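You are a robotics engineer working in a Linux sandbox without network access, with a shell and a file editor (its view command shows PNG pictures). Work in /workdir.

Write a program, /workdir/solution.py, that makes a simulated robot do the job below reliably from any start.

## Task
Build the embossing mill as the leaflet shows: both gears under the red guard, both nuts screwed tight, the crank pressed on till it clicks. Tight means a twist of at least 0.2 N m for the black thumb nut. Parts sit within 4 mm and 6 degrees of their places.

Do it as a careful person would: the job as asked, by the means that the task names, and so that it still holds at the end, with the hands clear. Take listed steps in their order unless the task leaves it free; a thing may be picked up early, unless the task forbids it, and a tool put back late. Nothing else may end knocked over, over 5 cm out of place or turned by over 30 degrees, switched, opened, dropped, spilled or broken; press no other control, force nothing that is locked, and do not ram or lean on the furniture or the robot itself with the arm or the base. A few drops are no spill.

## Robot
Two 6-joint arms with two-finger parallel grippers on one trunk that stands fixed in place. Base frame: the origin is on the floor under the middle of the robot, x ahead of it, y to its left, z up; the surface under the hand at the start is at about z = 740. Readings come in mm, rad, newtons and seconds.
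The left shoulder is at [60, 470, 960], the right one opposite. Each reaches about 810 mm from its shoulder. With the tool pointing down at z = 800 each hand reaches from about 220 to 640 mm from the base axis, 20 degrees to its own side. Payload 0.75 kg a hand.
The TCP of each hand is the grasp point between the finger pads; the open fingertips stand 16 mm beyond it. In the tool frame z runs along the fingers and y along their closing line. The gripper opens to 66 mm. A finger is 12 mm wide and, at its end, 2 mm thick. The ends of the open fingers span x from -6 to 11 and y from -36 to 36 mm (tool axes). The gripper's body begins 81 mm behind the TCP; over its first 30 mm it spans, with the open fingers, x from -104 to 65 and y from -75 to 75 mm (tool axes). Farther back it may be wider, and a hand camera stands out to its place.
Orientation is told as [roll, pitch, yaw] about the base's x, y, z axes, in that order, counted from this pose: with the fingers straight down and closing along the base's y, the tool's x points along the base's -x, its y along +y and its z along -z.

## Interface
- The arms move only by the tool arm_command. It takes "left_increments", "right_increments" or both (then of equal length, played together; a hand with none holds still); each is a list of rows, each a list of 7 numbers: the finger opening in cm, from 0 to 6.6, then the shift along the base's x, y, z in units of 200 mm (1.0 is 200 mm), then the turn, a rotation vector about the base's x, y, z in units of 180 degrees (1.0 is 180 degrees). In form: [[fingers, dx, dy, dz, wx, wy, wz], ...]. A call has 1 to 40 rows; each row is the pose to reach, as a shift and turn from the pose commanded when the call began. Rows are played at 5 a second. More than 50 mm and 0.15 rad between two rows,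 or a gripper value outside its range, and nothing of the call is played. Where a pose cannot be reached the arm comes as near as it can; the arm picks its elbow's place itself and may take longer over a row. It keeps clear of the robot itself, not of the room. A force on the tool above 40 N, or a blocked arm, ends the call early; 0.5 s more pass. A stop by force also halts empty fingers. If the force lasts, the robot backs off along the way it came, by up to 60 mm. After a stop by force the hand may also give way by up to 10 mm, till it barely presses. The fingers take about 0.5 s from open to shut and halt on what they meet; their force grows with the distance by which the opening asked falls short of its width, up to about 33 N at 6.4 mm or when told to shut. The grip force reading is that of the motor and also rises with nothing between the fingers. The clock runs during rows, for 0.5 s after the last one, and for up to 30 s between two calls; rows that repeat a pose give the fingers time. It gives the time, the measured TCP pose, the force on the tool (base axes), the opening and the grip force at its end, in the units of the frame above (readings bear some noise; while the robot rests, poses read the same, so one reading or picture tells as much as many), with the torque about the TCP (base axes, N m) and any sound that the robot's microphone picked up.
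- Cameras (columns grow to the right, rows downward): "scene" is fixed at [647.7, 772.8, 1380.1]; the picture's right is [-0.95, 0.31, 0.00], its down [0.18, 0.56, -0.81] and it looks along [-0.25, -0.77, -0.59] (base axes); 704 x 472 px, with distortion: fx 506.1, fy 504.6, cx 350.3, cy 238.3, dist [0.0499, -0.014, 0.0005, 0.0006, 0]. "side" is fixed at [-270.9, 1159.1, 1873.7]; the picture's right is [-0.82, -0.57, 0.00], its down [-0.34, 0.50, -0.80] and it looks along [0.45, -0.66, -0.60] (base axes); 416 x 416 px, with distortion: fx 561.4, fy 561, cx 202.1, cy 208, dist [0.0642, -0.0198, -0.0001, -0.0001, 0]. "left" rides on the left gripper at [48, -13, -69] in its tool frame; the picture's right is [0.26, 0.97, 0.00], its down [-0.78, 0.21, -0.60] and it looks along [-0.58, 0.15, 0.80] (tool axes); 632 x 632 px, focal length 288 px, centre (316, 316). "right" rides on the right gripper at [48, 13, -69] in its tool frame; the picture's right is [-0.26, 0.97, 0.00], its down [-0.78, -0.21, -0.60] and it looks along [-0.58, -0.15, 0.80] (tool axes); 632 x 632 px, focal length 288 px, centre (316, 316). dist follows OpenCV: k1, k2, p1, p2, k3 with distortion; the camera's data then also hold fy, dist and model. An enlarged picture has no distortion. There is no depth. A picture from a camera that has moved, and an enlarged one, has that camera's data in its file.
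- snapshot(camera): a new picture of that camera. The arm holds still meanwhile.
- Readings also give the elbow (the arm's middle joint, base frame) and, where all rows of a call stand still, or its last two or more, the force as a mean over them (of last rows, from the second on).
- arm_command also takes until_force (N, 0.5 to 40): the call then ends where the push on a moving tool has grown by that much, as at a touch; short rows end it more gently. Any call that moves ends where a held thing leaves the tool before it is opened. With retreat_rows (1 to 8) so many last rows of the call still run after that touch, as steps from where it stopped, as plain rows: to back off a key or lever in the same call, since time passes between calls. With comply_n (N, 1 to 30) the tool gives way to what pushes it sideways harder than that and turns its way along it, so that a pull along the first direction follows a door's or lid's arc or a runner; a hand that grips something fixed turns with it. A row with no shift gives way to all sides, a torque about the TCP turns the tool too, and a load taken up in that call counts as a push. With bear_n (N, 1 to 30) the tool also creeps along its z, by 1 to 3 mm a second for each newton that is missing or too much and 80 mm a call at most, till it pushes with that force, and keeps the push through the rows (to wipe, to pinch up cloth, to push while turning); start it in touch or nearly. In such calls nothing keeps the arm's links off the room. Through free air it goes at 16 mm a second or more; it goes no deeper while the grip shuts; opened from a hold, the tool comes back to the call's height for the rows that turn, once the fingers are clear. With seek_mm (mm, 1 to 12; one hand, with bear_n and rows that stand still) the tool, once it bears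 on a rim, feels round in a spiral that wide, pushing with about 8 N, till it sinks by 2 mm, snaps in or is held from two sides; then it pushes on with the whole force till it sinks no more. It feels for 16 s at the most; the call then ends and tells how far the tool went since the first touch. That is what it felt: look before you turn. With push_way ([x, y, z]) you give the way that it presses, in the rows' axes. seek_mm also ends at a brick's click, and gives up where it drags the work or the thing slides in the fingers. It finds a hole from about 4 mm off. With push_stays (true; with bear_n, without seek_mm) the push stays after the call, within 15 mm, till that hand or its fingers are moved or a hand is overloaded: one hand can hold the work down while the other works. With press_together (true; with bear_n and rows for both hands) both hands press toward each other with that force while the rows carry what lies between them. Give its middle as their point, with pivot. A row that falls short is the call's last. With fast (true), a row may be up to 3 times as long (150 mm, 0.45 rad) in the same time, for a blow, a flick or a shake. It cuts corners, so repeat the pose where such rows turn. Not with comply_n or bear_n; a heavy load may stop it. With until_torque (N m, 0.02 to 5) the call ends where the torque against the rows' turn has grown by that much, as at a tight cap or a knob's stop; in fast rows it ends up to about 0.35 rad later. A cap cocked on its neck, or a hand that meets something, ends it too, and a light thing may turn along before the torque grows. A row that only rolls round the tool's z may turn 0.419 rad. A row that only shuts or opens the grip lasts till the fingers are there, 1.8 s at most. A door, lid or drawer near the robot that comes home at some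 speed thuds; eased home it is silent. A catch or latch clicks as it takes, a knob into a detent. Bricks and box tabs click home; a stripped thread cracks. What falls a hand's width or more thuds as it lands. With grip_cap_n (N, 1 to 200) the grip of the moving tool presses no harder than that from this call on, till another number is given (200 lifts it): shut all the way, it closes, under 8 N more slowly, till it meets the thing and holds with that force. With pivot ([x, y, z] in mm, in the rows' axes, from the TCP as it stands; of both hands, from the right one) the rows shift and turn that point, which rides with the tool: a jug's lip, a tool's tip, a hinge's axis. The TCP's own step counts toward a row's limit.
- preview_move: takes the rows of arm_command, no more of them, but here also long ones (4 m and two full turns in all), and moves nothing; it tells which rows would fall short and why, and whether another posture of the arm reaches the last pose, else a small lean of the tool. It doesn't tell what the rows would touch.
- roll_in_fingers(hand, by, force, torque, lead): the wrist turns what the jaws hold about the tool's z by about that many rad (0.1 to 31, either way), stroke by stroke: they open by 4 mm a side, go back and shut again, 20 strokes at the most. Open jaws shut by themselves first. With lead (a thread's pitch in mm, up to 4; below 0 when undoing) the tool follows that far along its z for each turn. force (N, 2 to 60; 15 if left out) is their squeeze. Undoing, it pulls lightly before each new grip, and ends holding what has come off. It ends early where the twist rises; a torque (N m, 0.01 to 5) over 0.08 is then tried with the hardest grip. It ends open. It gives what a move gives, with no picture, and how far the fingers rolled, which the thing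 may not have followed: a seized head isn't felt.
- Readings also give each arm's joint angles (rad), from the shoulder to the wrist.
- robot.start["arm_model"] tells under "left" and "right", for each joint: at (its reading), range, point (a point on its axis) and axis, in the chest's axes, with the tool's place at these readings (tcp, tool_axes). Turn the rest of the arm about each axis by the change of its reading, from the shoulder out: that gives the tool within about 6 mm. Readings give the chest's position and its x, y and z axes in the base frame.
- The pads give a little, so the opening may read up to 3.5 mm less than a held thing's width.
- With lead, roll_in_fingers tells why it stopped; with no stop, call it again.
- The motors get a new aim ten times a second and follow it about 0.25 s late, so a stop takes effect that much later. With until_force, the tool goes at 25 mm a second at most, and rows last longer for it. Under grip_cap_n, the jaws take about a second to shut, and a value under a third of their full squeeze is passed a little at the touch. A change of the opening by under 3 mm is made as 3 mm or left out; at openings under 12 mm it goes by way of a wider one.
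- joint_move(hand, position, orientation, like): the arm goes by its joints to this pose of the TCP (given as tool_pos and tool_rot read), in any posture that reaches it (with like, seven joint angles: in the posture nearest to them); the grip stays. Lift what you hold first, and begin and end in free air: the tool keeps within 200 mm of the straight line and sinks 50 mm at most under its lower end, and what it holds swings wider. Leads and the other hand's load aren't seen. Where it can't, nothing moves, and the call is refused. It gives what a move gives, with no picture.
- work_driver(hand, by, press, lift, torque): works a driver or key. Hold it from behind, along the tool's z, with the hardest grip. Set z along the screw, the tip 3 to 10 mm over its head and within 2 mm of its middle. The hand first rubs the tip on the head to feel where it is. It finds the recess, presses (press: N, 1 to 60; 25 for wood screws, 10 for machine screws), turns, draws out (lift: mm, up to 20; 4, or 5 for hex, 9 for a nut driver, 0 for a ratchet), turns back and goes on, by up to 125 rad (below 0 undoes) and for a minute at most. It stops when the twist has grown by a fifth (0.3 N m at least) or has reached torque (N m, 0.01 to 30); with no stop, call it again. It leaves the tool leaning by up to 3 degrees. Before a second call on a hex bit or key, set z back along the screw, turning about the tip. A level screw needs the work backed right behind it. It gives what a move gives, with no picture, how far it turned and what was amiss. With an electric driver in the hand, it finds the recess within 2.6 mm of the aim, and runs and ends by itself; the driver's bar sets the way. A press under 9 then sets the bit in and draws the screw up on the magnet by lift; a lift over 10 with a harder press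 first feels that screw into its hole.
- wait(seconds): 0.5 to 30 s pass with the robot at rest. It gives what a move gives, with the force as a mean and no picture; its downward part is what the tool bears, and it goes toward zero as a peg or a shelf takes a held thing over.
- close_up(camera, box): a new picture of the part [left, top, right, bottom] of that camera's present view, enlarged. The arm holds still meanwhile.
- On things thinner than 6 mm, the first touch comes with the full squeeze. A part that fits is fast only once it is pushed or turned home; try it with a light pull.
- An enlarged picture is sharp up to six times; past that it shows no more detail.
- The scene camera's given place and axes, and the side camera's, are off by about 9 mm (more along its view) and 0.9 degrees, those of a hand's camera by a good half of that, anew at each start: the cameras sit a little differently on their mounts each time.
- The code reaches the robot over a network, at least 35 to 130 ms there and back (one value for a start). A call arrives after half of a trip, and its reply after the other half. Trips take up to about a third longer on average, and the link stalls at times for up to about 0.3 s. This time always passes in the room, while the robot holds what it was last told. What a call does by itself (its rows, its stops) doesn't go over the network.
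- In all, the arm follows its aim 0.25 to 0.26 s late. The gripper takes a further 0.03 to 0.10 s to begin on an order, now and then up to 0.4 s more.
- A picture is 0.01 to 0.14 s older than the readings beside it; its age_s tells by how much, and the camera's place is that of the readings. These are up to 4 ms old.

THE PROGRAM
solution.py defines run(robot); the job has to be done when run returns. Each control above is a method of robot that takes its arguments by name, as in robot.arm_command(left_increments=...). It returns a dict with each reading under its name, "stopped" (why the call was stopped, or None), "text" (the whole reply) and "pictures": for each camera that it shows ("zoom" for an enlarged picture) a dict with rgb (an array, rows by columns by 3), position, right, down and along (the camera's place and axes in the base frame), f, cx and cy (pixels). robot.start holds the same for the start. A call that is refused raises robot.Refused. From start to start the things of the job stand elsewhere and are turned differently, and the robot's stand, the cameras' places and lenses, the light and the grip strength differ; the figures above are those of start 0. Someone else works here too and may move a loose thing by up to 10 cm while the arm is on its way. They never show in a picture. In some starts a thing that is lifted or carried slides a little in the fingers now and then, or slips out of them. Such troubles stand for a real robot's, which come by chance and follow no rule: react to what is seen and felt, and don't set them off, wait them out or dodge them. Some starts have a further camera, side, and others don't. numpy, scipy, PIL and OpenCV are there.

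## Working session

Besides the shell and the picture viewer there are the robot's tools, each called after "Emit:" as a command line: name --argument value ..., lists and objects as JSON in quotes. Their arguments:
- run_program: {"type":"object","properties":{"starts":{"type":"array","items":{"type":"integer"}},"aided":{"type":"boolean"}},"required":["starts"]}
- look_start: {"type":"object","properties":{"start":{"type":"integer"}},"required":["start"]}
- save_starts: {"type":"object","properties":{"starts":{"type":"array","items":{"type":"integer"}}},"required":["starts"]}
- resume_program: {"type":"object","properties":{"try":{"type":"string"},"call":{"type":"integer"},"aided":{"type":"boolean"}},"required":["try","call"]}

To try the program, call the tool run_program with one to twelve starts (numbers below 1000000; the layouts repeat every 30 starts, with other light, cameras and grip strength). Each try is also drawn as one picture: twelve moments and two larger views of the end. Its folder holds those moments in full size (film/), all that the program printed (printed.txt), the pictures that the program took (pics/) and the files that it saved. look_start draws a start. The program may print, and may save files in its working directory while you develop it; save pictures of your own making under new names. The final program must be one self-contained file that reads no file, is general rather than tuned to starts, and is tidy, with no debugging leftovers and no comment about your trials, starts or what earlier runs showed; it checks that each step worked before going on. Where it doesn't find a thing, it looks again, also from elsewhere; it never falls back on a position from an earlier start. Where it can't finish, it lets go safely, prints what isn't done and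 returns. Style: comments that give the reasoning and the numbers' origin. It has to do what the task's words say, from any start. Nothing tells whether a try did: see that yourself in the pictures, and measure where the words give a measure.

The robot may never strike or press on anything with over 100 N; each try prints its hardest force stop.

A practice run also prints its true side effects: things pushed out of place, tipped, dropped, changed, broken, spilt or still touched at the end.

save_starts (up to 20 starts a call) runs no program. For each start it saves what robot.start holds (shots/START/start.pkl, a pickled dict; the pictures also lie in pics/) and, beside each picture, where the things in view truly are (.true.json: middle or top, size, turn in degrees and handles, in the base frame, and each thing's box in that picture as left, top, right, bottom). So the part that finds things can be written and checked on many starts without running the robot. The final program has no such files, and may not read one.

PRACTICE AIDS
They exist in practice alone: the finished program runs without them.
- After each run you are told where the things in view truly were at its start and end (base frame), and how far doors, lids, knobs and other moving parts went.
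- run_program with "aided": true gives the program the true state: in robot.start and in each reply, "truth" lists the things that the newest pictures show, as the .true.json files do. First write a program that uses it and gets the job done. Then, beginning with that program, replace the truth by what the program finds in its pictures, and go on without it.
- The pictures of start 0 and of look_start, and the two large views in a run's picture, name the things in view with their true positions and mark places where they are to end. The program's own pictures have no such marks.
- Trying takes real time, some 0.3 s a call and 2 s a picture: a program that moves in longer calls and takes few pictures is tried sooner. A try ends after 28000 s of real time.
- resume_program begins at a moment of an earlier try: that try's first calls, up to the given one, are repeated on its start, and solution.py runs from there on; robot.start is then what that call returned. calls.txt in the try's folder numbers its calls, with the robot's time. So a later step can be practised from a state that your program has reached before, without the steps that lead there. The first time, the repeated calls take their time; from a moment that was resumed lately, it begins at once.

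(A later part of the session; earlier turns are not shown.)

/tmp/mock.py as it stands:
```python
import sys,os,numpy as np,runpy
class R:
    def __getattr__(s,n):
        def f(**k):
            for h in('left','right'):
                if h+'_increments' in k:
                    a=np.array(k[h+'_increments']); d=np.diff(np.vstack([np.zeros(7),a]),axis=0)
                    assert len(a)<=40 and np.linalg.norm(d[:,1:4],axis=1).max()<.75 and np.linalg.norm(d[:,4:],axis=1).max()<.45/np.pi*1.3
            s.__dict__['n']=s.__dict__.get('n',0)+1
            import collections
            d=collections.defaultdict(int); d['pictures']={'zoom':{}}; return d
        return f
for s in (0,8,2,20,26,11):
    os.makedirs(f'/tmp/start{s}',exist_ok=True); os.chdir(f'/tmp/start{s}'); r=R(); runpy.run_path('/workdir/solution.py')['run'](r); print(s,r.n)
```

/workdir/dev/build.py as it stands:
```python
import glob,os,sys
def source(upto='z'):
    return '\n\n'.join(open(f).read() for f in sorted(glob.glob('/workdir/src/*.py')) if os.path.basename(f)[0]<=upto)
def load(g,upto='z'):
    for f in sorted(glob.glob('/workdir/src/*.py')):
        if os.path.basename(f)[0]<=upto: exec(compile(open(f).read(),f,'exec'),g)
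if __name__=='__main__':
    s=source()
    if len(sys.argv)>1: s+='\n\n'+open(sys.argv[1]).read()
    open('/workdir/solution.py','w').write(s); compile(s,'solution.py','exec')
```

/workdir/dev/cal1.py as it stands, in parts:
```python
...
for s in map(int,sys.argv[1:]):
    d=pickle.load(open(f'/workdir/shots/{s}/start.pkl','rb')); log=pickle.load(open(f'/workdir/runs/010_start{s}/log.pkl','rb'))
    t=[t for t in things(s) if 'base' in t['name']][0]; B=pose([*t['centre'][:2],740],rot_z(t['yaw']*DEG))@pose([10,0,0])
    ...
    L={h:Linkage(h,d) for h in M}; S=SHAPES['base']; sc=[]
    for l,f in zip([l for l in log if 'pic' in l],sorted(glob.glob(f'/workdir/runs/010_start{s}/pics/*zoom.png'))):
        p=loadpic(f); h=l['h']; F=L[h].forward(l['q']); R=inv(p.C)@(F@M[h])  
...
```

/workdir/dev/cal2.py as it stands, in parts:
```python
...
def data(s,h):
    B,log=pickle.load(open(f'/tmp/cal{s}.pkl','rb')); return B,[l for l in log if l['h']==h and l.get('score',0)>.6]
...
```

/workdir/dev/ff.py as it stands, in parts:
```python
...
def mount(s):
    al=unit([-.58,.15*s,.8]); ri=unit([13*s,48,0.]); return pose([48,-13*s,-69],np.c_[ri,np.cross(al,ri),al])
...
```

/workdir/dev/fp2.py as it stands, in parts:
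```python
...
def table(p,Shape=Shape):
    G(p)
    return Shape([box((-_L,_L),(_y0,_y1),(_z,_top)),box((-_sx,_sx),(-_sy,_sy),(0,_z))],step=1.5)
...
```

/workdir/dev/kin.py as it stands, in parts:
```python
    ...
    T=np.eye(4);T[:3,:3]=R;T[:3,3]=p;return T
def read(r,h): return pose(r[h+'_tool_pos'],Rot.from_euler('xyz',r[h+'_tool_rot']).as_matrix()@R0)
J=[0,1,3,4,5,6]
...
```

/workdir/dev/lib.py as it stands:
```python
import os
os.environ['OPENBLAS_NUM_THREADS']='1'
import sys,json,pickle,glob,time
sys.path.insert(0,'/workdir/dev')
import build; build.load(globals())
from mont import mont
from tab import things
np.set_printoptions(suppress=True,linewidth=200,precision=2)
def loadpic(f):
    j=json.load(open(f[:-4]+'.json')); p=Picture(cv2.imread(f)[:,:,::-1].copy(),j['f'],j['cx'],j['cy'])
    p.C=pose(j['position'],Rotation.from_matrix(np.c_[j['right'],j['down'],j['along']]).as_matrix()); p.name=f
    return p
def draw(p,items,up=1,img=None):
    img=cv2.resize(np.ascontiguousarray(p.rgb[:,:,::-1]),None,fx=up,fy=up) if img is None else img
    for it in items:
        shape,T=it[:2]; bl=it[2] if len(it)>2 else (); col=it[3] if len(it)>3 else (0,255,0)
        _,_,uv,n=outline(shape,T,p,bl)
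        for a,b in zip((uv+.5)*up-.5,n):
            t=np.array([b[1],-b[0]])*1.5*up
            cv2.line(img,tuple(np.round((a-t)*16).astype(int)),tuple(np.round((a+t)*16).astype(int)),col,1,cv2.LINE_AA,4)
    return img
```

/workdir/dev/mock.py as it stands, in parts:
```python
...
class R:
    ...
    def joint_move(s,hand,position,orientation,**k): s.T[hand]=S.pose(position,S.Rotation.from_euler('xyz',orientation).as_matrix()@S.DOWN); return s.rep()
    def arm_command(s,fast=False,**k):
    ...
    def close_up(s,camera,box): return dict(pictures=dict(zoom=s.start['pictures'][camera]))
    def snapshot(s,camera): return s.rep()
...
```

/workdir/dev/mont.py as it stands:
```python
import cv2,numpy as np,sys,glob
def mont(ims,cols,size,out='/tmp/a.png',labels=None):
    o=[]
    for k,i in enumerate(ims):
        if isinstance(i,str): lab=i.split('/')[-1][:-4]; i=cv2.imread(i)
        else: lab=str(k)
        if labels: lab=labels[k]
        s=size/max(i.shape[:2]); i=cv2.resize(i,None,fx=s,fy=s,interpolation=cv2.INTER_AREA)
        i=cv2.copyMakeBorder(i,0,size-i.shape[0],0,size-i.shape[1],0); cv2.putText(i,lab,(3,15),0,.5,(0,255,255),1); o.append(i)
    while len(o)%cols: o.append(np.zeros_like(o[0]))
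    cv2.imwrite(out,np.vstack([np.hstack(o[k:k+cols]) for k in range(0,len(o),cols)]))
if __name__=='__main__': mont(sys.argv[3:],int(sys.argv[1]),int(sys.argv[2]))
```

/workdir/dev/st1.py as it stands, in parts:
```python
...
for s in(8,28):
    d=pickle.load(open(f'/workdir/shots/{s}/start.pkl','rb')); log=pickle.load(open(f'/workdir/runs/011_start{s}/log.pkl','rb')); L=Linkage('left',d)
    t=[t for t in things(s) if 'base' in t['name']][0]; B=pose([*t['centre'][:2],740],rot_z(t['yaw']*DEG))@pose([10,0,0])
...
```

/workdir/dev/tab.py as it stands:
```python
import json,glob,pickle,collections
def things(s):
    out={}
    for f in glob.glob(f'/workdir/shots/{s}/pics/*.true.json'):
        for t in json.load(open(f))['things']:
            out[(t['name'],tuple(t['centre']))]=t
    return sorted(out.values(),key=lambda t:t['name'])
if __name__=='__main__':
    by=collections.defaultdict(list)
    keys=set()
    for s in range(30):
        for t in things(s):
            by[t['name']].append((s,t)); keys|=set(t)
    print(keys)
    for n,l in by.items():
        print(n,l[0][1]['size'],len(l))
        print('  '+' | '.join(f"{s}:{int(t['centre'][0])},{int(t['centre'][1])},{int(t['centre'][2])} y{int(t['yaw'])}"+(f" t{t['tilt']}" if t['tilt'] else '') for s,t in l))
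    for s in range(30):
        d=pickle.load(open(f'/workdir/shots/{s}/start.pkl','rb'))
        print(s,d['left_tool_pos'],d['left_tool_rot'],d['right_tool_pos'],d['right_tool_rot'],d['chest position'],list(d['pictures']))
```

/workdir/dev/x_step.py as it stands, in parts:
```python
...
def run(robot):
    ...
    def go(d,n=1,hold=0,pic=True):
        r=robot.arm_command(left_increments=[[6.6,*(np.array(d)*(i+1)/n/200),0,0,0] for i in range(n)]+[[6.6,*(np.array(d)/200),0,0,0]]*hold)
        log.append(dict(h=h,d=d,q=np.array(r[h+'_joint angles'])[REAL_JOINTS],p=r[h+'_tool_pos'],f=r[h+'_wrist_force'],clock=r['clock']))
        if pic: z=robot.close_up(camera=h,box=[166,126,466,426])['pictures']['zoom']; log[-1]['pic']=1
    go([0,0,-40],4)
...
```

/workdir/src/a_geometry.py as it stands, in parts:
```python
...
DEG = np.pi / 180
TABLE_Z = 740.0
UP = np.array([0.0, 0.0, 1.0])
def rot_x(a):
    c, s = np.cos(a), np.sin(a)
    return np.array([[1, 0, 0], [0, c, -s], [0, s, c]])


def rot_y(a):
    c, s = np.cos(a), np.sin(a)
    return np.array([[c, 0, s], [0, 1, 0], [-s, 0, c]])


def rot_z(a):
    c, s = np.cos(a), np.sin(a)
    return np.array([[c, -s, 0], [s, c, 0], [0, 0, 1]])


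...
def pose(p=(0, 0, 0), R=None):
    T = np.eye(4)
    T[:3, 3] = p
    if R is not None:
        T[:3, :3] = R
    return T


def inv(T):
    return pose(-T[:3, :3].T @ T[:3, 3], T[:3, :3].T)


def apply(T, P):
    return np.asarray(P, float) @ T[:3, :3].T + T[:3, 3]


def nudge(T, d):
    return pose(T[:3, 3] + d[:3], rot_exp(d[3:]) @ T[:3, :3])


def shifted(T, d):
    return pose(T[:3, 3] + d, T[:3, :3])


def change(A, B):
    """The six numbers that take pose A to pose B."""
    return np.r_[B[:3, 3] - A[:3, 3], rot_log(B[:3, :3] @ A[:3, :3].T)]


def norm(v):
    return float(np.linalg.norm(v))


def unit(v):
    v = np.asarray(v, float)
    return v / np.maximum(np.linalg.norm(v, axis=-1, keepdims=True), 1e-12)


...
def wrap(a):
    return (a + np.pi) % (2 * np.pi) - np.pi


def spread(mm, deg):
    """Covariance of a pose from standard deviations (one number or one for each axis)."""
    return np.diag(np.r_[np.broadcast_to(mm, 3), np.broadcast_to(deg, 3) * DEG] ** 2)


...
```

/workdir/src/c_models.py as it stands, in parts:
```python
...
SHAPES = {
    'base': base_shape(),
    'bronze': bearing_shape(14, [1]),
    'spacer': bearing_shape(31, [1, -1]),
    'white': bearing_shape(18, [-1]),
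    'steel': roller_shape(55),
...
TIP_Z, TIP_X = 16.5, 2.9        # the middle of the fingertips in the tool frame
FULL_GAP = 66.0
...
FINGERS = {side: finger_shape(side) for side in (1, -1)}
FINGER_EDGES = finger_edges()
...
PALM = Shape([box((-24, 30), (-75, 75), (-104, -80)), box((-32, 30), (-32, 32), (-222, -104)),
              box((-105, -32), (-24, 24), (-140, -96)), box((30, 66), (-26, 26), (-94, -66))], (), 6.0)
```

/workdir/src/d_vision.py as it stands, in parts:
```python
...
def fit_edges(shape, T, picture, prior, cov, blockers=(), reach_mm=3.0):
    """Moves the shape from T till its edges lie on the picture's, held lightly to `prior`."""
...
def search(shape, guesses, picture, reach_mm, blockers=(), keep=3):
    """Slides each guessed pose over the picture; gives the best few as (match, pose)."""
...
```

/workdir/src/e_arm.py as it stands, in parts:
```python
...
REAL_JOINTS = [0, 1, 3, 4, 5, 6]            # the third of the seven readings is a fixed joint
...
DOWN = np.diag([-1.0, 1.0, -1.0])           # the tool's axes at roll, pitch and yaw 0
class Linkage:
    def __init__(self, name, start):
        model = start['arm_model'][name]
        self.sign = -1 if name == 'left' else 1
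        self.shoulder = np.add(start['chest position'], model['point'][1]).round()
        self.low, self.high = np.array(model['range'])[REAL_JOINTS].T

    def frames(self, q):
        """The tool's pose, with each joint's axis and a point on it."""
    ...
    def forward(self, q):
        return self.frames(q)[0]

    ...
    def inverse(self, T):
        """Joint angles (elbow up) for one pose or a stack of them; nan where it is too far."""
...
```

View /tmp/a.png

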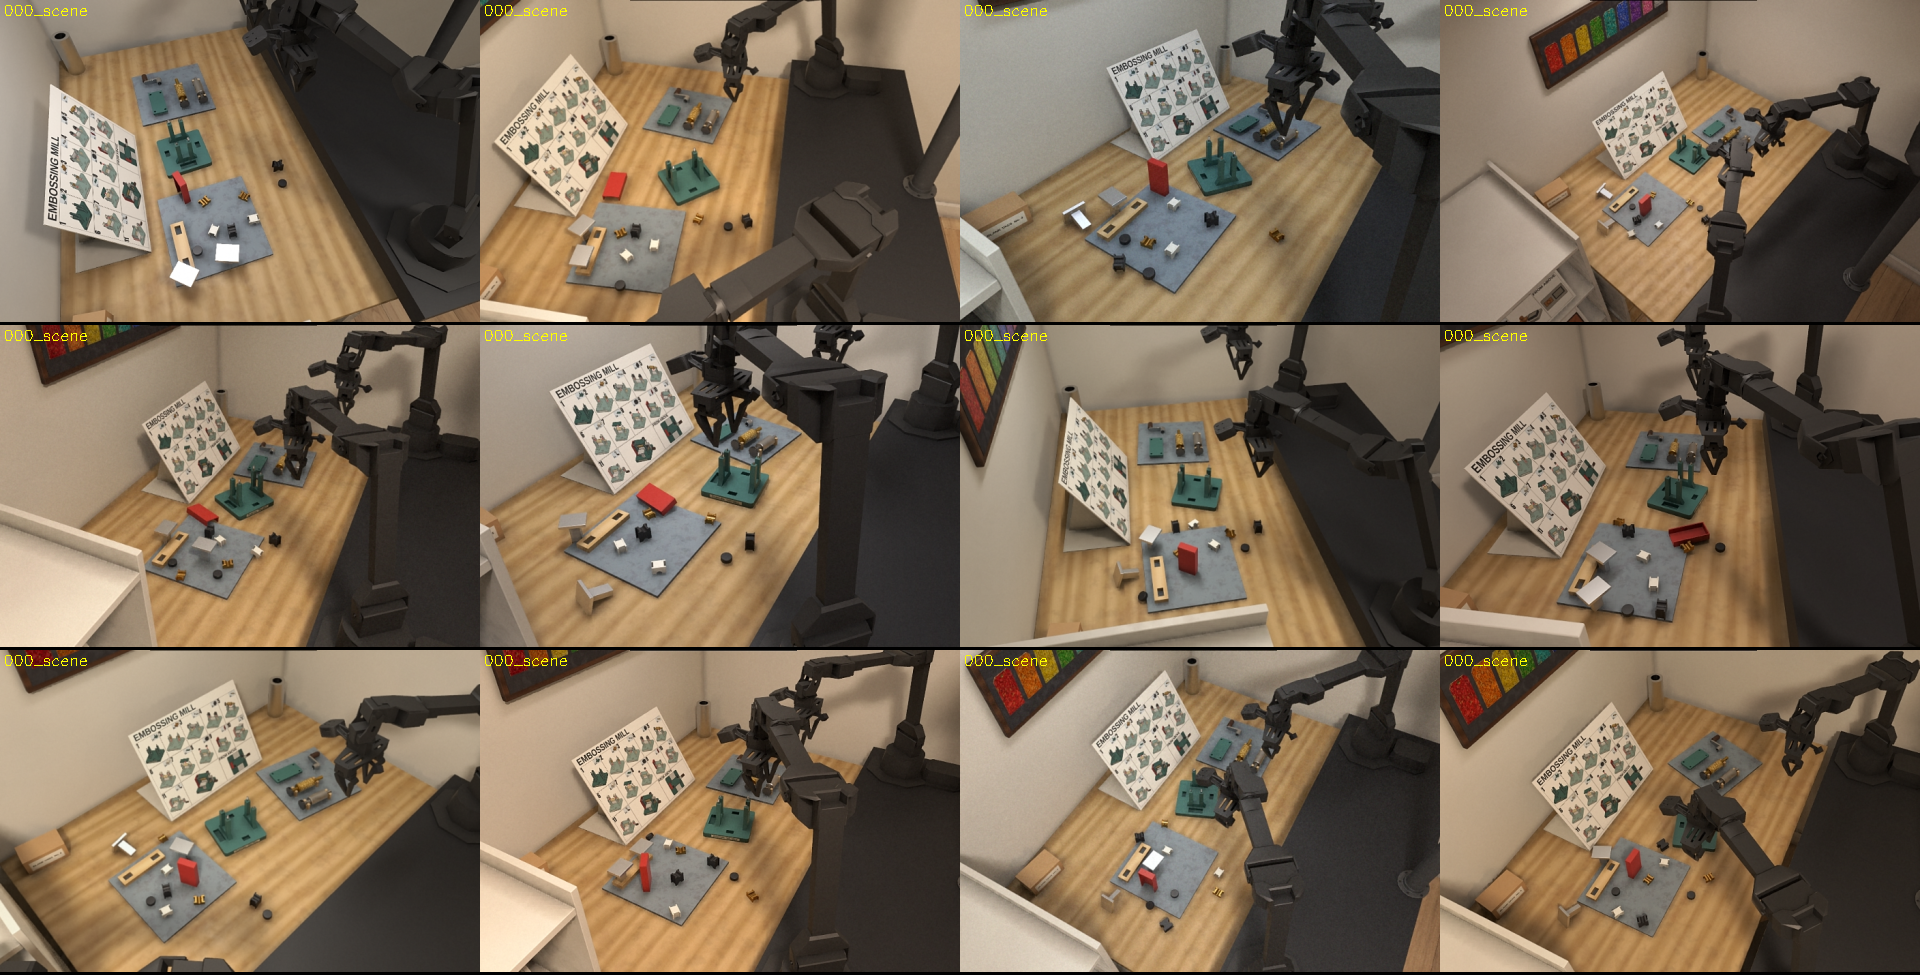

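```bash
cd /workdir && cat >> src/e_arm.py <<'E'


# The joints' springiness (N m per rad), from how far the tool gives under known pushes.
STIFFNESS = np.array([43.0, 265.0, 227.0, 10.4, 37.1, 10.4])
# What the readings get wrong, as standard deviations over many pictures of a standing thing:
# six joint zeros (rad), the shoulder's place (mm) and its lean about x and y (rad).
READING_ERRORS = np.array([0.015, 0.007, 0.007, 0.065, 0.04, 0.035, 8, 8, 2, 0.006, 0.006])
ENCODER_NOISE = 0.0006          # rad: 4096 counts a turn, read to three decimals
ROW_MM, ROW_RAD = 46.0, 0.14    # just under the limits between two rows


def read_pose(position, angles):
    return pose(position, Rotation.from_euler('xyz', angles).as_matrix() @ DOWN)


def camera_pose(data):
    return pose(data['position'], Rotation.from_matrix(np.c_[data['right'], data['down'], data['along']]).as_matrix())


class Arm(Linkage):
    def __init__(self, robot, name):
        super().__init__(name, robot.start)
        self.robot, self.name = robot, name
        self.errors = np.zeros(11)
        self.load = 0.0                 # N, the weight in the hand
        self.opening = FULL_GAP         # the opening that is asked for
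        self.trim = np.zeros(6)         # what the model of the joints' lag has missed of late
        self.read(robot.start)
        self.aim = self.q - self.lag(self.q, 0)
        read = read_pose(robot.start[name + '_tool_pos'], robot.start[name + '_tool_rot'])
        self.told_mount = inv(read) @ camera_pose(robot.start['pictures'][name])
        self.told_mount[:3, 3] = (48, 13 * self.sign, -69)
        self.mount = self.told_mount

    def read(self, reply):
        self.q = np.array(reply[self.name + '_joint angles'])[REAL_JOINTS]
        self.gap = reply[self.name + '_finger_gap']
        self.force = np.array(reply[self.name + '_wrist_force'])
        self.reply = reply
        return reply

    # --- where the hand truly is ---

    def footing(self, errors):
        R = rot_x(errors[9]) @ rot_y(errors[10])
        return pose(self.shoulder + errors[6:9] - R @ self.shoulder, R)

    def tool(self, q=None, errors=None):
        """The tool's true pose at these joint readings."""
        errors = self.errors if errors is None else errors
        return self.footing(errors) @ self.forward((self.q if q is None else q) + errors[:6])

    def solve(self, T):
        """The joint readings at which the tool truly has this pose (or these poses)."""
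        q = self.inverse(inv(self.footing(self.errors)) @ T) - self.errors[:6]
        q[..., 5] = wrap(q[..., 5])
        return q

    # --- moving ---

    def lag(self, q, way):
        """Reading minus command for joints at rest after moving `way` (-1 to 1 for each).

        The numbers are fitted to free moves: a sag with the weight on each joint, and a band
        of friction that the joint has to be pulled across whenever it turns round.
        """
        T, axes, points = self.frames(q)
        elbow, wrist = points[2], points[3]
        masses = ((0.8, 0.35 * self.shoulder + 0.65 * elbow, 1), (0.73, 0.475 * elbow + 0.525 * wrist, 2),
                  (0.715, apply(T, (-7, 0, -117)), 5))
        own = sum(np.cross(at - points, -9.81e-3 * kg * UP) * (np.arange(6) <= last)[:, None] for kg, at, last in masses)
        own = (own * axes).sum(1)
        held = (np.cross(T[:3, 3] - points, -1e-3 * self.load * UP) * axes).sum(1)
        sag = np.array([0, 2.75 + 3.3 * own[1], 6, 13 * own[3], 0, 0]) / 1000 + held / STIFFNESS
        band = np.array([2.7, 10.2 + 1.3 * (own[1] + held[1]), 6.5, 2.5, 3.5, 3.0]) / 1000
        return sag - band * way + self.trim

    def play(self, aims, **options):
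        """Sends joint commands as rows. Gives the reason of a stop, or None."""
        for first in range(0, len(aims), 40):
            start = self.forward(self.aim)
            steps = [change(start, self.forward(aim)) for aim in aims[first:first + 40]]
            rows = [[self.opening / 10, *(d[:3] / 200), *(d[3:] / np.pi)] for d in steps]
            reply = self.read(self.robot.arm_command(**{self.name + '_increments': rows}, **options))
            self.aim = aims[first:first + 40][-1]
            if reply['stopped']:
                self.aim = self.q.copy()
                return reply['stopped']
        return None

    def row_size(self, a, b):
        """How many rows it takes at the least from one joint command to the next."""
        d = change(self.forward(a), self.forward(b))
        return max(norm(d[:3]) / ROW_MM, norm(d[3:]) / ROW_RAD)

    def follow(self, path, hold=2, fast=False, **options):
        """Goes through these joint readings, a row for each, leading each joint by its lag."""
        aims, last = [], self.q
        for q in path:
            way = ((q - last) / 0.0015).clip(-1, 1)
            aim, before = q - self.lag(q, way), aims[-1] if aims else self.aim
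            n = int(self.row_size(before, aim) / (3 if fast else 1) * 1.03) + 1
            aims += [before + (aim - before) * (k + 1) / n for k in range(n)]
            last = q
        # A joint left at the edge of its band would creep on, so the command ends in the middle.
        aims += [aims[-1]] * hold + [last - self.lag(last, 0)]
        return self.play(aims, fast=fast, **options)
E
cat > src/f_calibration.py <<'E'
# ----------------------------------------------------------------------------------------
# Looking through a hand camera, and learning from what it shows where the hands truly are.
# ----------------------------------------------------------------------------------------

class View(Picture):
    """A hand camera's picture, with the joint readings and the opening when it was taken."""

    def __init__(self, arm, data):
        super().__init__(data['rgb'], data['f'], data['cx'], data['cy'])
        self.arm, self.gap = arm, arm.gap
        self.q = arm.inverse(camera_pose(data) @ inv(arm.told_mount))
        self.q[5] = arm.q[5] + wrap(self.q[5] - arm.q[5])

    def camera(self, errors=None):
        return self.arm.tool(self.q, errors) @ self.arm.mount

    def fingers(self):
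        """The fingers as things that hide others."""
        back = inv(self.arm.mount)
        return [(FINGERS[side], back @ pose((0, side * self.gap / 2, 0)), 1.0) for side in (1, -1)]


def whole_view(arm):
    return View(arm, arm.robot.snapshot(camera=arm.name)['pictures'][arm.name])


def close_view(arm, points, margin_mm):
    """An enlarged picture of these points of the room and `margin_mm` round them."""
    wide = arm.robot.start['pictures'][arm.name]
    size = wide['rgb'].shape[0]
    P = apply(inv(arm.tool() @ arm.mount), points)
    depth = np.maximum(P[:, 2:], 30.0)
    uv = (P[:, :2] / depth * wide['f'] + size / 2).clip(0, size)
    low, high = uv.min(0), uv.max(0)
    half = np.clip((high - low).max() / 2 + margin_mm * wide['f'] / depth.mean(), size / 12, size / 2 - 1)
    centre = ((low + high) / 2).clip(half, size - half)
    box = [int(round(v)) for v in (*(centre - half), *(centre + half))]
    return View(arm, arm.robot.close_up(camera=arm.name, box=box)['pictures']['zoom'])


def find_mount(arm, view):
    """Finds where the camera sits on the hand from the edges of the open fingers."""
    told = inv(arm.told_mount)
    guesses = [shifted(told, (x, y, z)) for z in range(-18, 19, 3) for x in (-8, 0, 8) for y in (-8, 0, 8)]
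    fits = [fit_edges(FINGER_EDGES, T, view, told, spread(6, 0.6), reach_mm=2)
            for _, T in search(FINGER_EDGES, guesses, view, 5, keep=4)]
    best = max(fits, key=lambda fit: fit.score)
    arm.mount = inv(best.T)
    return best.score


class Calibration:
    """A Kalman filter over both arms' reading errors and the base's place on the table.

    Every picture of the base tells the camera's pose relative to it, so the base serves as the
    calibration target; its being flat on the table fixes the height and the lean.
    """

    def __init__(self, arms):
        self.arms = arms
        self.place = np.zeros(3)        # the base's x, y and heading
        self.cov = np.diag(np.r_[READING_ERRORS, READING_ERRORS, 100, 100, 1] ** 2)

    def base(self, place=None):
        x, y, heading = self.place if place is None else place
        return pose((x, y, TABLE_Z), rot_z(heading))

    def loosen(self, mm, deg):
        """The base may have been moved by about this much."""
        self.cov[22:, 22:] += np.diag(np.array([mm, mm, deg * DEG]) ** 2)

    def expect(self, view):
        """Where the base should show, how that depends on the state, and the encoders' noise."""
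        arm = view.arm
        own = np.r_[np.arange(11) + 11 * self.arms.index(arm), 22, 23, 24]

        def seen(x):
            return inv(view.camera(x[:11])) @ self.base(x[11:])

        x = np.r_[arm.errors, self.place]
        T = seen(x)
        H = np.zeros((6, 25))
        H[:, own] = np.array([change(T, seen(x + step)) for step in 1e-5 * np.eye(14)]).T / 1e-5
        joints = H[:, own[:6]]
        return T, H, joints @ joints.T * ENCODER_NOISE ** 2 + spread(0.15, 0.04)

    def learn(self, view, fit):
        """Takes in a fit of the base. Gives how surprising it was (about 6 is normal)."""
        start = np.r_[self.arms[0].errors, self.arms[1].errors, self.place]
        x, surprise = start, None
        for _ in range(3):
            T, H, noise = self.expect(view)
            miss = change(T, fit.T) + H @ (x - start)
            weight = np.linalg.inv(H @ self.cov @ H.T + noise + np.linalg.inv(fit.info + 1e-9 * np.eye(6)))
            gain = self.cov @ H.T @ weight
            x, surprise = start + gain @ miss, float(miss @ weight @ miss)
            self.arms[0].errors, self.arms[1].errors, self.place = x[:11], x[11:22], x[22:]
        self.cov = self.cov - gain @ H @ self.cov
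        self.cov = (self.cov + self.cov.T) / 2
        return surprise

    def fit_base(self, view, blockers=()):
        """The best fit of the base near where the filter expects it."""
        T, H, noise = self.expect(view)
        cov = H @ self.cov @ H.T + noise
        shape, blockers = SHAPES['base'], view.fingers() + list(blockers)
        mm, turn = np.sqrt(np.trace(cov[:3, :3])), np.sqrt(T[:3, 2] @ cov[3:, 3:] @ T[:3, 2])
        guesses = [T]
        if mm > 2.5 or turn > 1.5 * DEG:
            n = int(min(2.5 * turn, np.pi) / (4 * DEG))
            guesses = [nudge(T, np.r_[unit(T[:3, 3]) * z, T[:3, 2] * a * 4 * DEG])
                       for a in range(-n, n + 1) for z in ((-10, 0, 10) if mm > 8 else (0,))]
            guesses = [G for _, G in search(shape, guesses, view, min(3 * mm, 60), blockers)] or [T]
        loose = 4 * cov + spread(1.0, 0.5)
        fits = [fit_edges(shape, G, view, T, loose, blockers, reach_mm=np.clip(mm, 2, 5)) for G in guesses]
        return max(fits, key=lambda fit: fit.score)
E
cat > dev/ekf1.py <<'E'
from lib import *
class Rb: pass
for s in (0,8,17,25):
    r=Rb(); r.start=pickle.load(open(f'/workdir/shots/{s}/start.pkl','rb')); log=pickle.load(open(f'/workdir/runs/010_start{s}/log.pkl','rb'))
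    arms=[Arm(r,h) for h in('left','right')]; A={a.name:a for a in arms}
    t0=time.time()
    print([round(find_mount(a,View(a,r.start['pictures'][a.name])),2) for a in arms],time.time()-t0)
    t=[t for t in things(s) if 'base' in t['name']][0]; B=pose([*t['centre'][:2],740],rot_z(t['yaw']*DEG))@pose([10,0,0])
    c=Calibration(arms); c.place=np.r_[B[:2,3],t['yaw']*DEG]; c.cov[22:,22:]=np.diag([100,100,.01])
    out={'left':[],'right':[]}
    for l,f in zip([l for l in log if 'pic' in l],sorted(glob.glob(f'/workdir/runs/010_start{s}/pics/*zoom.png'))):
        if len(out[l['h']])>=22: continue
        a=A[l['h']]; a.q=l['q']; v=View(a,dict(l['pic'],rgb=cv2.imread(f)[:,:,::-1].copy()))
        T=c.expect(v)[0]; fit=c.fit_base(v); e=change(inv(T),inv(fit.T))
        e=apply(a.mount@T,[0,0,60])-apply(a.mount@fit.T,[0,0,60])
        if fit.score>.55: out[a.name].append(f'{norm(e):.1f}/{c.learn(v,fit):.0f}')
        else: out[a.name].append(f'x{fit.score:.2f}')
    for h in out: print(s,h[0],' '.join(out[h]))
    print(c.place-np.r_[B[:2,3],t['yaw']*DEG],time.time()-t0)
E
cd dev && python3 ekf1.py
```

```text
[0.84, 0.81] 0.13051486015319824
0 l 13.5/6 0.5/1 0.4/1 0.8/1 0.9/1 0.6/1 0.4/1 1.8/6 1.3/7 0.4/2 0.3/1 1.1/4 1.3/8 1.4/8 0.6/3 1.3/8 0.7/4 1.0/5 0.8/3 0.7/5 0.4/2 0.3/2
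0 r 12.8/3 0.2/1 0.2/0 0.3/1 1.0/1 0.8/2 0.1/0 0.4/1 0.5/2 0.4/2 0.3/1 1.3/7 1.1/6 0.9/3 0.8/3 1.7/13 1.8/20 1.6/17 1.4/13 1.9/24 1.3/10 1.0/5
[-2.08 -2.82  0.  ] 2.6440024375915527
[0.82, 0.84] 0.12165498733520508
8 l 14.2/1 0.9/1 0.4/1 0.2/0 1.3/2 0.3/1 0.4/2 0.6/3 0.6/4 0.5/3 0.4/2 0.7/2 0.4/2 0.2/1 0.4/3 0.9/8 1.0/9 1.0/8 0.9/10 0.9/10 0.9/10 1.2/14
8 r 10.6/2 0.5/1 0.7/2 0.6/2 0.3/3 0.3/1 0.6/4 0.6/3 0.4/6 0.1/2 0.2/1 0.4/4 2.0/25 1.2/6 0.3/1 1.0/4 1.9/22 1.3/11 1.3/15 1.5/16 1.3/8 1.2/9
[ 5.15  0.58 -0.01] 2.8956260681152344
[0.89, 0.81] 0.13918828964233398
17 l 10.3/1 0.7/1 0.6/1 1.1/2 0.8/3 0.5/2 0.6/3 1.2/7 0.7/2 0.8/2 0.8/3 0.5/1 0.3/1 0.2/1 0.5/1 0.4/2 0.8/2 1.2/7 0.9/2 1.9/12 0.8/3 0.5/2
17 r 19.9/2 0.5/1 0.3/0 1.7/2 2.2/14 0.4/5 0.1/6 0.8/6 1.0/3 0.3/1 0.2/1 0.6/2 0.5/2 0.5/2 0.2/1 0.2/1 1.3/10 1.1/8 0.9/7 0.6/6 1.1/15 1.2/15
[-0.63  2.95 -0.  ] 2.952768564224243
[0.88, 0.87] 0.13533568382263184
25 l x0.27 x0.31 x0.27 x0.25 x0.38 32.2/7 0.7/1 3.0/3 0.6/1 0.2/0 0.4/1 0.8/3 1.1/7 1.0/4 0.3/1 0.9/3 1.7/12 1.7/11 1.7/11 0.8/5 0.2/2 0.6/4
25 r 10.9/1 0.2/0 0.3/0 1.3/4 0.8/3 0.6/3 0.4/1 0.4/1 1.6/11 1.2/8 0.8/4 0.7/3 2.0/19 1.6/12 1.7/13 1.9/22 2.8/37 1.8/19 1.1/12 1.6/21 0.8/7 0.6/4
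[ 0.93  1.35 -0.01] 3.9533326625823975
```

```bash
cd /workdir && cat >> src/e_arm.py <<'E'

    def swing(self, goals, fast=False):
        """Goes by the joints through these readings, easing in and out."""
        stops = [self.q] + list(goals)
        knots = np.r_[0, np.cumsum([sum(self.row_size(a + (b - a) * t, a + (b - a) * (t + 0.25)) for t in np.arange(4) / 4)
                                    for a, b in zip(stops, stops[1:])])]
        n = int(knots[-1] / (2.2 if fast else 0.8)) + 2
        t = np.arange(1, n + 1) / n
        along = knots[-1] * (t - 0.04 * np.sin(2 * np.pi * t))
        return self.follow(np.array([np.interp(along, knots, column) for column in np.transpose(stops)]).T, fast=fast)

    def line(self, T, step_mm=15.0, start=None):
        """Joint readings along the straight line to pose T."""
        start = self.tool() if start is None else start
        d = change(start, T)
        n = int(max(norm(d[:3]) / step_mm, norm(d[3:]) / 0.1)) + 1
        path = self.solve(np.array([nudge(start, d * (k + 1) / n) for k in range(n)]))
        path[:, 5] = self.q[5] + np.cumsum(wrap(np.diff(np.r_[self.q[5], path[:, 5]])))
        return path

    def grip(self, opening, **options):
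        self.opening = opening
        return self.play([self.aim] * 2, **options)

    def jump(self, T):
        """Lets the robot go by its own joint path to a pose as read."""
        angles = Rotation.from_matrix(T[:3, :3] @ DOWN).as_euler('xyz')
        self.aim = self.inverse(T)
        self.read(self.robot.joint_move(hand=self.name, position=list(T[:3, 3]), orientation=list(angles),
                                        like=list(np.insert(self.aim, 2, 0))))
E
python3 - <<'E'
import re
f='/workdir/src/f_calibration.py'; s=open(f).read()
s=s.replace("""        self.cov = (self.cov + self.cov.T) / 2
""","""        # The links also bend a little with the posture, so old pictures must count for less.
        joints = np.arange(6) + 11 * self.arms.index(view.arm)
        self.cov[joints, joints] += 0.0005 ** 2
        self.cov = (self.cov + self.cov.T) / 2
""")
open(f,'w').write(s)
E
cat > dev/x_common.py <<'E'
import os,pickle,sys,time
sys.path.insert(0,'/workdir/dev')
from tab import things
np.set_printoptions(suppress=True,linewidth=200,precision=1)
START=int(os.getcwd().split('start')[-1]); LOG=open('log.txt','w')
def log(*a): print(*a,file=LOG,flush=True)
def park_pose(a): return pose([330,-a.sign*400,1080],DOWN)
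def setup(robot):
    arms=[Arm(robot,h) for h in('left','right')]
    for a in arms:
        sc=find_mount(a,View(a,robot.start['pictures'][a.name])); a.jump(park_pose(a))
    t=[t for t in things(START%30) if 'base' in t['name']][0]; B=pose([*t['centre'][:2],740],rot_z(t['yaw']*DEG))@pose([10,0,0])
    c=Calibration(arms); c.place=np.r_[B[:2,3],t['yaw']*DEG]; c.cov[22:,22:]=np.diag([100,100,.01])
    return arms,c
def ok(a,q): return not np.isnan(q).any() and (q>a.low+.05).all() and (q<a.high-.05).all() and q[2]>.6 and q[4]>.3
def view_pose(a,p,dist,tilt,roll=0,side=0):
    d=p-a.shoulder; h=np.arctan2(d[1],d[0])+side
    R=rot_z(h)@rot_y(-tilt)@rot_z(roll)@DOWN
    v=R@unit([-.15,0,1]); cam=p-v*dist
    return pose(cam-R@a.mount[:3,3],R)
def see_base(a,c,bl=()):
    v=close_view(a,apply(c.base(),SHAPES['base'].corners),25); fit=c.fit_base(v,bl)
    s=c.learn(v,fit) if fit.score>.5 else None
    log(a.name,'base',round(fit.score,2),s and round(s),c.place*[1,1,57.3]); return fit
def calibrate(a,c,n=4):
    p=c.base()[:3,3]+[0,0,50]; k=0
    for dist,tilt,roll,side in[(330,.5,0,0),(280,.6,1.2,.4),(280,.6,-1.2,-.4),(240,.2,0,0),(280,.8,0,.3),(280,.9,0,-.3),(330,1.,0,0)]:
        q=a.solve(view_pose(a,p,dist,tilt,roll,side))
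        if ok(a,q) and k<n and apply(a.tool(q),PALM.corners)[:,2].min()>880 and a.tool(q)[2,3]>890: a.swing([q],True); see_base(a,c); k+=1; log('   err',(a.q-q)*1000)
E
cat > dev/x_drag.py <<'E'
exec(open('/workdir/dev/x_common.py').read())
def run(robot):
    arms,c=setup(robot)
    a=min(arms,key=lambda a:norm(a.shoulder[:2]-c.place[:2])); calibrate(a,c)
    best=[]
    for sx in(1,-1):
        for flip in(0,1):
            for tilt in np.arange(-40,41,10)*DEG:
                R=rot_y(tilt)@rot_z(np.pi*flip)@DOWN; T=c.base()@pose([sx*44,0,42]-R@[TIP_X,0,TIP_Z],R)
                q=a.solve(T); q2=a.solve(shifted(T,UP*85))
                if tilt*sx>=0 and ok(a,q) and ok(a,q2): best.append((abs(tilt)+.1*abs(q[5])+.5*max(1.1-q[2],0),T,sx,tilt))
    _,T,sx,tilt=min(best,key=lambda b:b[0]); log(a.name,sx,tilt/DEG)
    a.swing([a.solve(shifted(T,UP*85))]); see_base(a,c)
    a.follow(a.line(T)); log('at',change(T,a.tool())*[1,1,1,57,57,57]); a.grip(0); a.grip(0); log('gap',a.gap,a.reply['text'][-300:])
    rad=unit(np.r_[(T[:3,3]-a.shoulder)[:2],0]); tan=np.cross(UP,rad); Q=np.array([rad,tan,UP])
    def truth():
        r=robot.snapshot(camera='scene'); t=[t for t in r['truth'] if 'base' in t['name']] if isinstance(r['truth'],list) else [t for t in r['truth']['things'] if 'base' in t['name']]
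        return (t[0]['centre'],t[0]['yaw'],t[0]['tilt']) if t else None
    def step(name,d,n):
        T0=a.tool(); C0=a.forward(a.aim)
        for k in range(n):
            C=a.forward(a.aim); st=a.play([a.inverse(nudge(C,d*t)) for t in(.5,1)])
            m=change(T0,a.tool()); e=change(a.forward(a.q),a.forward(a.aim))
            log(name,k,'moved',Q@m[:3],Q@m[3:]/DEG,'lead',Q@e[:3],Q@e[3:]/DEG,'F',Q@a.force,a.gap,st or '')
            if st: break
        log(truth())
    def relax(): a.follow([a.q]); log('relax',truth())
    log(truth()); mode=START//30
    if mode==0:
        step('pull',np.r_[-rad*10,0,0,0],9); relax(); step('tan',np.r_[tan*10*a.sign,0,0,0],12); relax(); step('turn',np.r_[0,0,0,UP*.07*np.sign(-a.q[5]*a.sign*-1)],14); relax()
    else:
        step('diag',np.r_[-rad*10+tan*10*a.sign,0,0,0],12); relax(); step('turnpush',np.r_[rad*6,UP*.07*np.sign(a.q[5]*a.sign)],14); relax()
    a.grip(66); a.follow(a.line(shifted(a.tool(),UP*90)))
E
python3 dev/build.py dev/x_drag.py && python3 dev/mock.py 8 2>&1 | tail -3; cat /tmp/m_start8/log.txt | head -20
```

```text
    r=robot.snapshot(camera='scene'); t=[t for t in r['truth'] if 'base' in t['name']] if isinstance(r['truth'],list) else [t for t in r['truth']['things'] if 'base' in t['name']]
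                                                                                                     ~^^^^^^^^^
KeyError: 'truth'
left base 0.66 2 [416.7  13.1  57.6]
   err [  0.  -18.4  -6.    0.2  -0.    0. ]
left base 0.66 0 [416.8  13.1  57.6]
   err [  0.  -19.1  -6.   -2.8  -0.    0. ]
left base 0.66 0 [416.8  13.1  57.6]
   err [  0.  -20.5  -6.    3.1  -0.    0. ]
left base 0.66 0 [416.9  13.   57.6]
   err [ -0.  -27.7  -6.    0.2   0.   -0. ]
left 1 0.0
left base 0.66 0 [416.9  13.   57.6]
at [ 4.2 -4.8 19.4 -1.6 -1.4  0. ]
gap 66.1 0.5]
right_wrist_torque: [0.02, -0.05, 0.0]
right_finger_gap: 66.1
right_gripper_force: 0.0
right_joint angles: [0.908, 0.298, 0.0, 1.265, 0.0, 1.587, 0.906]
right_elbow: [149.0, -356.1, 1229.1]
chest position: [-0.1, 0.1, 960.0]
chest axes: [[1.0, 0.0004, 0.0], [-0.0004, 1.0, 0.0], [0.0, 0.0, 1.0]]
```

Emit:
run_program --starts '[8,38,20,50]' --aided true

```text
start 8: the program ran to its end; ended at 63 s after 56 calls; force stops 1, the hardest at 40 N; side effects: none; picture: runs/012_start8/film.png
truly, at the start (base frame, mm): mill base middle [406.0, 3.0, 798.0], turned 57.0 degrees; bronze bearing middle [305.0, 250.0, 747.0], turned 41.0 degrees; bronze bearing middle [478.0, 209.0, 755.0], turned -173.0 degrees; black spacer bearing middle [389.0, 275.0, 763.0], turned -82.0 degrees; black spacer bearing middle [532.0, 209.0, 763.0], turned 1.0 degrees; white top bearing middle [298.0, 138.0, 749.0], turned -93.0 degrees; white top bearing middle [447.0, 139.0, 757.0], turned -137.0 degrees; plain steel roller middle [401.0, -286.0, 769.0], turned -179.0 degrees; engraved brass roller middle [468.0, -293.0, 769.0], turned -179.0 degrees; top plate middle [555.0, -272.0, 760.0], turned -89.0 degrees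; feed table middle [546.0, 439.0, 755.0], turned 10.0 degrees; feed table middle [518.0, 308.0, 778.0], turned -75.0 degrees; gear guard middle [592.0, 217.0, 765.0], turned 105.0 degrees; black thumb nut middle [411.0, 382.0, 755.0], turned -70.0 degrees; black thumb nut middle [473.0, 388.0, 755.0], turned -113.0 degrees; crank middle [557.0, -403.0, 758.0], turned 1.0 degrees
truly, at the end (base frame, mm): mill base middle [318.0, -10.0, 798.0], turned 110.0 degrees; bronze bearing middle [305.0, 250.0, 747.0], turned 41.0 degrees; bronze bearing middle [478.0, 209.0, 755.0], turned -173.0 degrees; black spacer bearing middle [389.0, 275.0, 763.0], turned -82.0 degrees; black spacer bearing middle [532.0, 209.0, 763.0], turned 1.0 degrees; white top bearing middle [284.0, 136.0, 749.0], turned -131.0 degrees; white top bearing middle [447.0, 139.0, 757.0], turned -137.0 degrees; plain steel roller middle [401.0, -286.0, 769.0], turned -179.0 degrees; engraved brass roller middle [468.0, -293.0, 769.0], turned -179.0 degrees; top plate middle [555.0, -272.0, 760.0], turned -89.0 degrees; feed table middle [546.0, 439.0, 755.0], turned 10.0 degrees; feed table middle [518.0, 308.0, 778.0], turned -75.0 degrees; gear guard middle [592.0, 217.0, 765.0], turned 105.0 degrees; black thumb nut middle [411.0, 382.0, 755.0], turned -70.0 degrees; black thumb nut middle [473.0, 388.0, 755.0], turned -113.0 degrees; crank middle [557.0, -403.0, 758.0], turned 1.0 degrees

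start 38: the program ran to its end; ended at 48 s after 41 calls; force stops 0; side effects: none; picture: runs/012_start38/film.png
truly, at the start (base frame, mm): mill base middle [406.0, 3.0, 798.0], turned 56.0 degrees; bronze bearing middle [305.0, 250.0, 747.0], turned 41.0 degrees; bronze bearing middle [478.0, 209.0, 755.0], turned -173.0 degrees; black spacer bearing middle [389.0, 275.0, 763.0], turned -82.0 degrees; black spacer bearing middle [532.0, 209.0, 763.0], turned 1.0 degrees; white top bearing middle [298.0, 138.0, 749.0], turned -93.0 degrees; white top bearing middle [447.0, 139.0, 757.0], turned -138.0 degrees; plain steel roller middle [401.0, -286.0, 769.0], turned -179.0 degrees; engraved brass roller middle [468.0, -293.0, 769.0], turned -179.0 degrees; top plate middle [555.0, -272.0, 760.0], turned -89.0 degrees; feed table middle [546.0, 439.0, 755.0], turned 10.0 degrees; feed table middle [518.0, 308.0, 778.0], turned -75.0 degrees; gear guard middle [592.0, 217.0, 765.0], turned 105.0 degrees; black thumb nut middle [411.0, 382.0, 755.0], turned -70.0 degrees; black thumb nut middle [473.0, 388.0, 755.0], turned -113.0 degrees; crank middle [557.0, -403.0, 758.0], turned 1.0 degrees
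truly, at the end (base frame, mm): mill base middle [294.0, 20.0, 798.0], turned 75.0 degrees; bronze bearing middle [305.0, 250.0, 747.0], turned 41.0 degrees; bronze bearing middle [478.0, 209.0, 755.0], turned -173.0 degrees; black spacer bearing middle [389.0, 275.0, 763.0], turned -82.0 degrees; black spacer bearing middle [532.0, 209.0, 763.0], turned 1.0 degrees; white top bearing middle [298.0, 138.0, 749.0], turned -93.0 degrees; white top bearing middle [447.0, 139.0, 757.0], turned -138.0 degrees; plain steel roller middle [401.0, -286.0, 769.0], turned -179.0 degrees; engraved brass roller middle [468.0, -293.0, 769.0], turned -179.0 degrees; top plate middle [555.0, -272.0, 760.0], turned -89.0 degrees; feed table middle [546.0, 439.0, 755.0], turned 10.0 degrees; feed table middle [518.0, 308.0, 778.0], turned -75.0 degrees; gear guard middle [592.0, 217.0, 765.0], turned 105.0 degrees; black thumb nut middle [411.0, 382.0, 755.0], turned -70.0 degrees; black thumb nut middle [473.0, 388.0, 755.0], turned -113.0 degrees; crank middle [557.0, -403.0, 758.0], turned 1.0 degrees

start 20: the program ran to its end; ended at 68 s after 62 calls; force stops 0; side effects: none; picture: runs/012_start20/film.png
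truly, at the start (base frame, mm): mill base middle [452.0, -113.0, 798.0], turned -107.0 degrees; bronze bearing middle [400.0, 97.0, 755.0], turned 127.0 degrees; bronze bearing middle [601.0, 26.0, 753.0], turned 169.0 degrees; black spacer bearing middle [433.0, 288.0, 763.0], turned -179.0 degrees; black spacer bearing middle [561.0, 68.0, 763.0], turned 96.0 degrees; white top bearing middle [462.0, 223.0, 757.0], turned -172.0 degrees; white top bearing middle [503.0, 147.0, 757.0], turned -110.0 degrees; plain steel roller middle [436.0, -354.0, 769.0], turned -179.0 degrees; engraved brass roller middle [503.0, -361.0, 769.0], turned -179.0 degrees; top plate middle [590.0, -340.0, 760.0], turned -89.0 degrees; feed table middle [574.0, 290.0, 778.0], turned 57.0 degrees; feed table middle [591.0, 187.0, 778.0], turned -29.0 degrees; gear guard middle [401.0, 52.0, 757.0], turned -142.0 degrees; black thumb nut middle [316.0, 81.0, 747.0], turned 140.0 degrees; black thumb nut middle [504.0, 296.0, 755.0], turned 80.0 degrees; crank middle [592.0, -471.0, 758.0], turned 1.0 degrees
truly, at the end (base frame, mm): mill base middle [359.0, -93.0, 798.0], turned -124.0 degrees; bronze bearing middle [400.0, 97.0, 755.0], turned 127.0 degrees; bronze bearing middle [601.0, 26.0, 753.0], turned 169.0 degrees; black spacer bearing middle [433.0, 288.0, 763.0], turned -179.0 degrees; black spacer bearing middle [561.0, 68.0, 763.0], turned 96.0 degrees; white top bearing middle [462.0, 223.0, 757.0], turned -172.0 degrees; white top bearing middle [503.0, 147.0, 757.0], turned -110.0 degrees; plain steel roller middle [436.0, -354.0, 769.0], turned -179.0 degrees; engraved brass roller middle [503.0, -361.0, 769.0], turned -179.0 degrees; top plate middle [590.0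, -340.0, 760.0], turned -89.0 degrees; feed table middle [574.0, 290.0, 778.0], turned 57.0 degrees; feed table middle [591.0, 187.0, 778.0], turned -29.0 degrees; gear guard middle [401.0, 52.0, 757.0], turned -142.0 degrees; black thumb nut middle [316.0, 81.0, 747.0], turned 140.0 degrees; black thumb nut middle [504.0, 296.0, 755.0], turned 80.0 degrees; crank middle [592.0, -471.0, 758.0], turned 1.0 degrees

start 50: the program ran to its end; ended at 56 s after 48 calls; force stops 1, the hardest at 40 N; side effects: none; picture: runs/012_start50/film.png
truly, at the start (base frame, mm): mill base middle [452.0, -113.0, 798.0], turned -107.0 degrees; bronze bearing middle [400.0, 97.0, 755.0], turned 127.0 degrees; bronze bearing middle [601.0, 26.0, 753.0], turned 169.0 degrees; black spacer bearing middle [433.0, 288.0, 763.0], turned -179.0 degrees; black spacer bearing middle [561.0, 68.0, 763.0], turned 96.0 degrees; white top bearing middle [462.0, 223.0, 757.0], turned -172.0 degrees; white top bearing middle [503.0, 147.0, 757.0], turned -110.0 degrees; plain steel roller middle [436.0, -354.0, 769.0], turned -179.0 degrees; engraved brass roller middle [503.0, -361.0, 769.0], turned -179.0 degrees; top plate middle [590.0, -340.0, 760.0], turned -89.0 degrees; feed table middle [574.0, 290.0, 778.0], turned 57.0 degrees; feed table middle [591.0, 187.0, 778.0], turned -29.0 degrees; gear guard middle [401.0, 52.0, 757.0], turned -142.0 degrees; black thumb nut middle [316.0, 81.0, 747.0], turned 140.0 degrees; black thumb nut middle [504.0, 296.0, 755.0], turned 80.0 degrees; crank middle [592.0, -471.0, 758.0], turned 1.0 degrees
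truly, at the end (base frame, mm): mill base middle [382.0, -54.0, 798.0], turned -164.0 degrees; bronze bearing middle [400.0, 97.0, 755.0], turned 127.0 degrees; bronze bearing middle [601.0, 26.0, 753.0], turned 169.0 degrees; black spacer bearing middle [433.0, 288.0, 763.0], turned -179.0 degrees; black spacer bearing middle [561.0, 68.0, 763.0], turned 96.0 degrees; white top bearing middle [462.0, 223.0, 757.0], turned -172.0 degrees; white top bearing middle [503.0, 147.0, 757.0], turned -110.0 degrees; plain steel roller middle [436.0, -354.0, 769.0], turned -179.0 degrees; engraved brass roller middle [503.0, -361.0, 769.0], turned -179.0 degrees; top plate middle [590.0, -340.0, 760.0], turned -89.0 degrees; feed table middle [574.0, 290.0, 778.0], turned 57.0 degrees; feed table middle [591.0, 187.0, 778.0], turned -29.0 degrees; gear guard middle [400.0, 54.0, 757.0], turned -142.0 degrees; black thumb nut middle [316.0, 81.0, 747.0], turned 140.0 degrees; black thumb nut middle [504.0, 296.0, 755.0], turned 80.0 degrees; crank middle [592.0, -471.0, 758.0], turned 1.0 degrees
```

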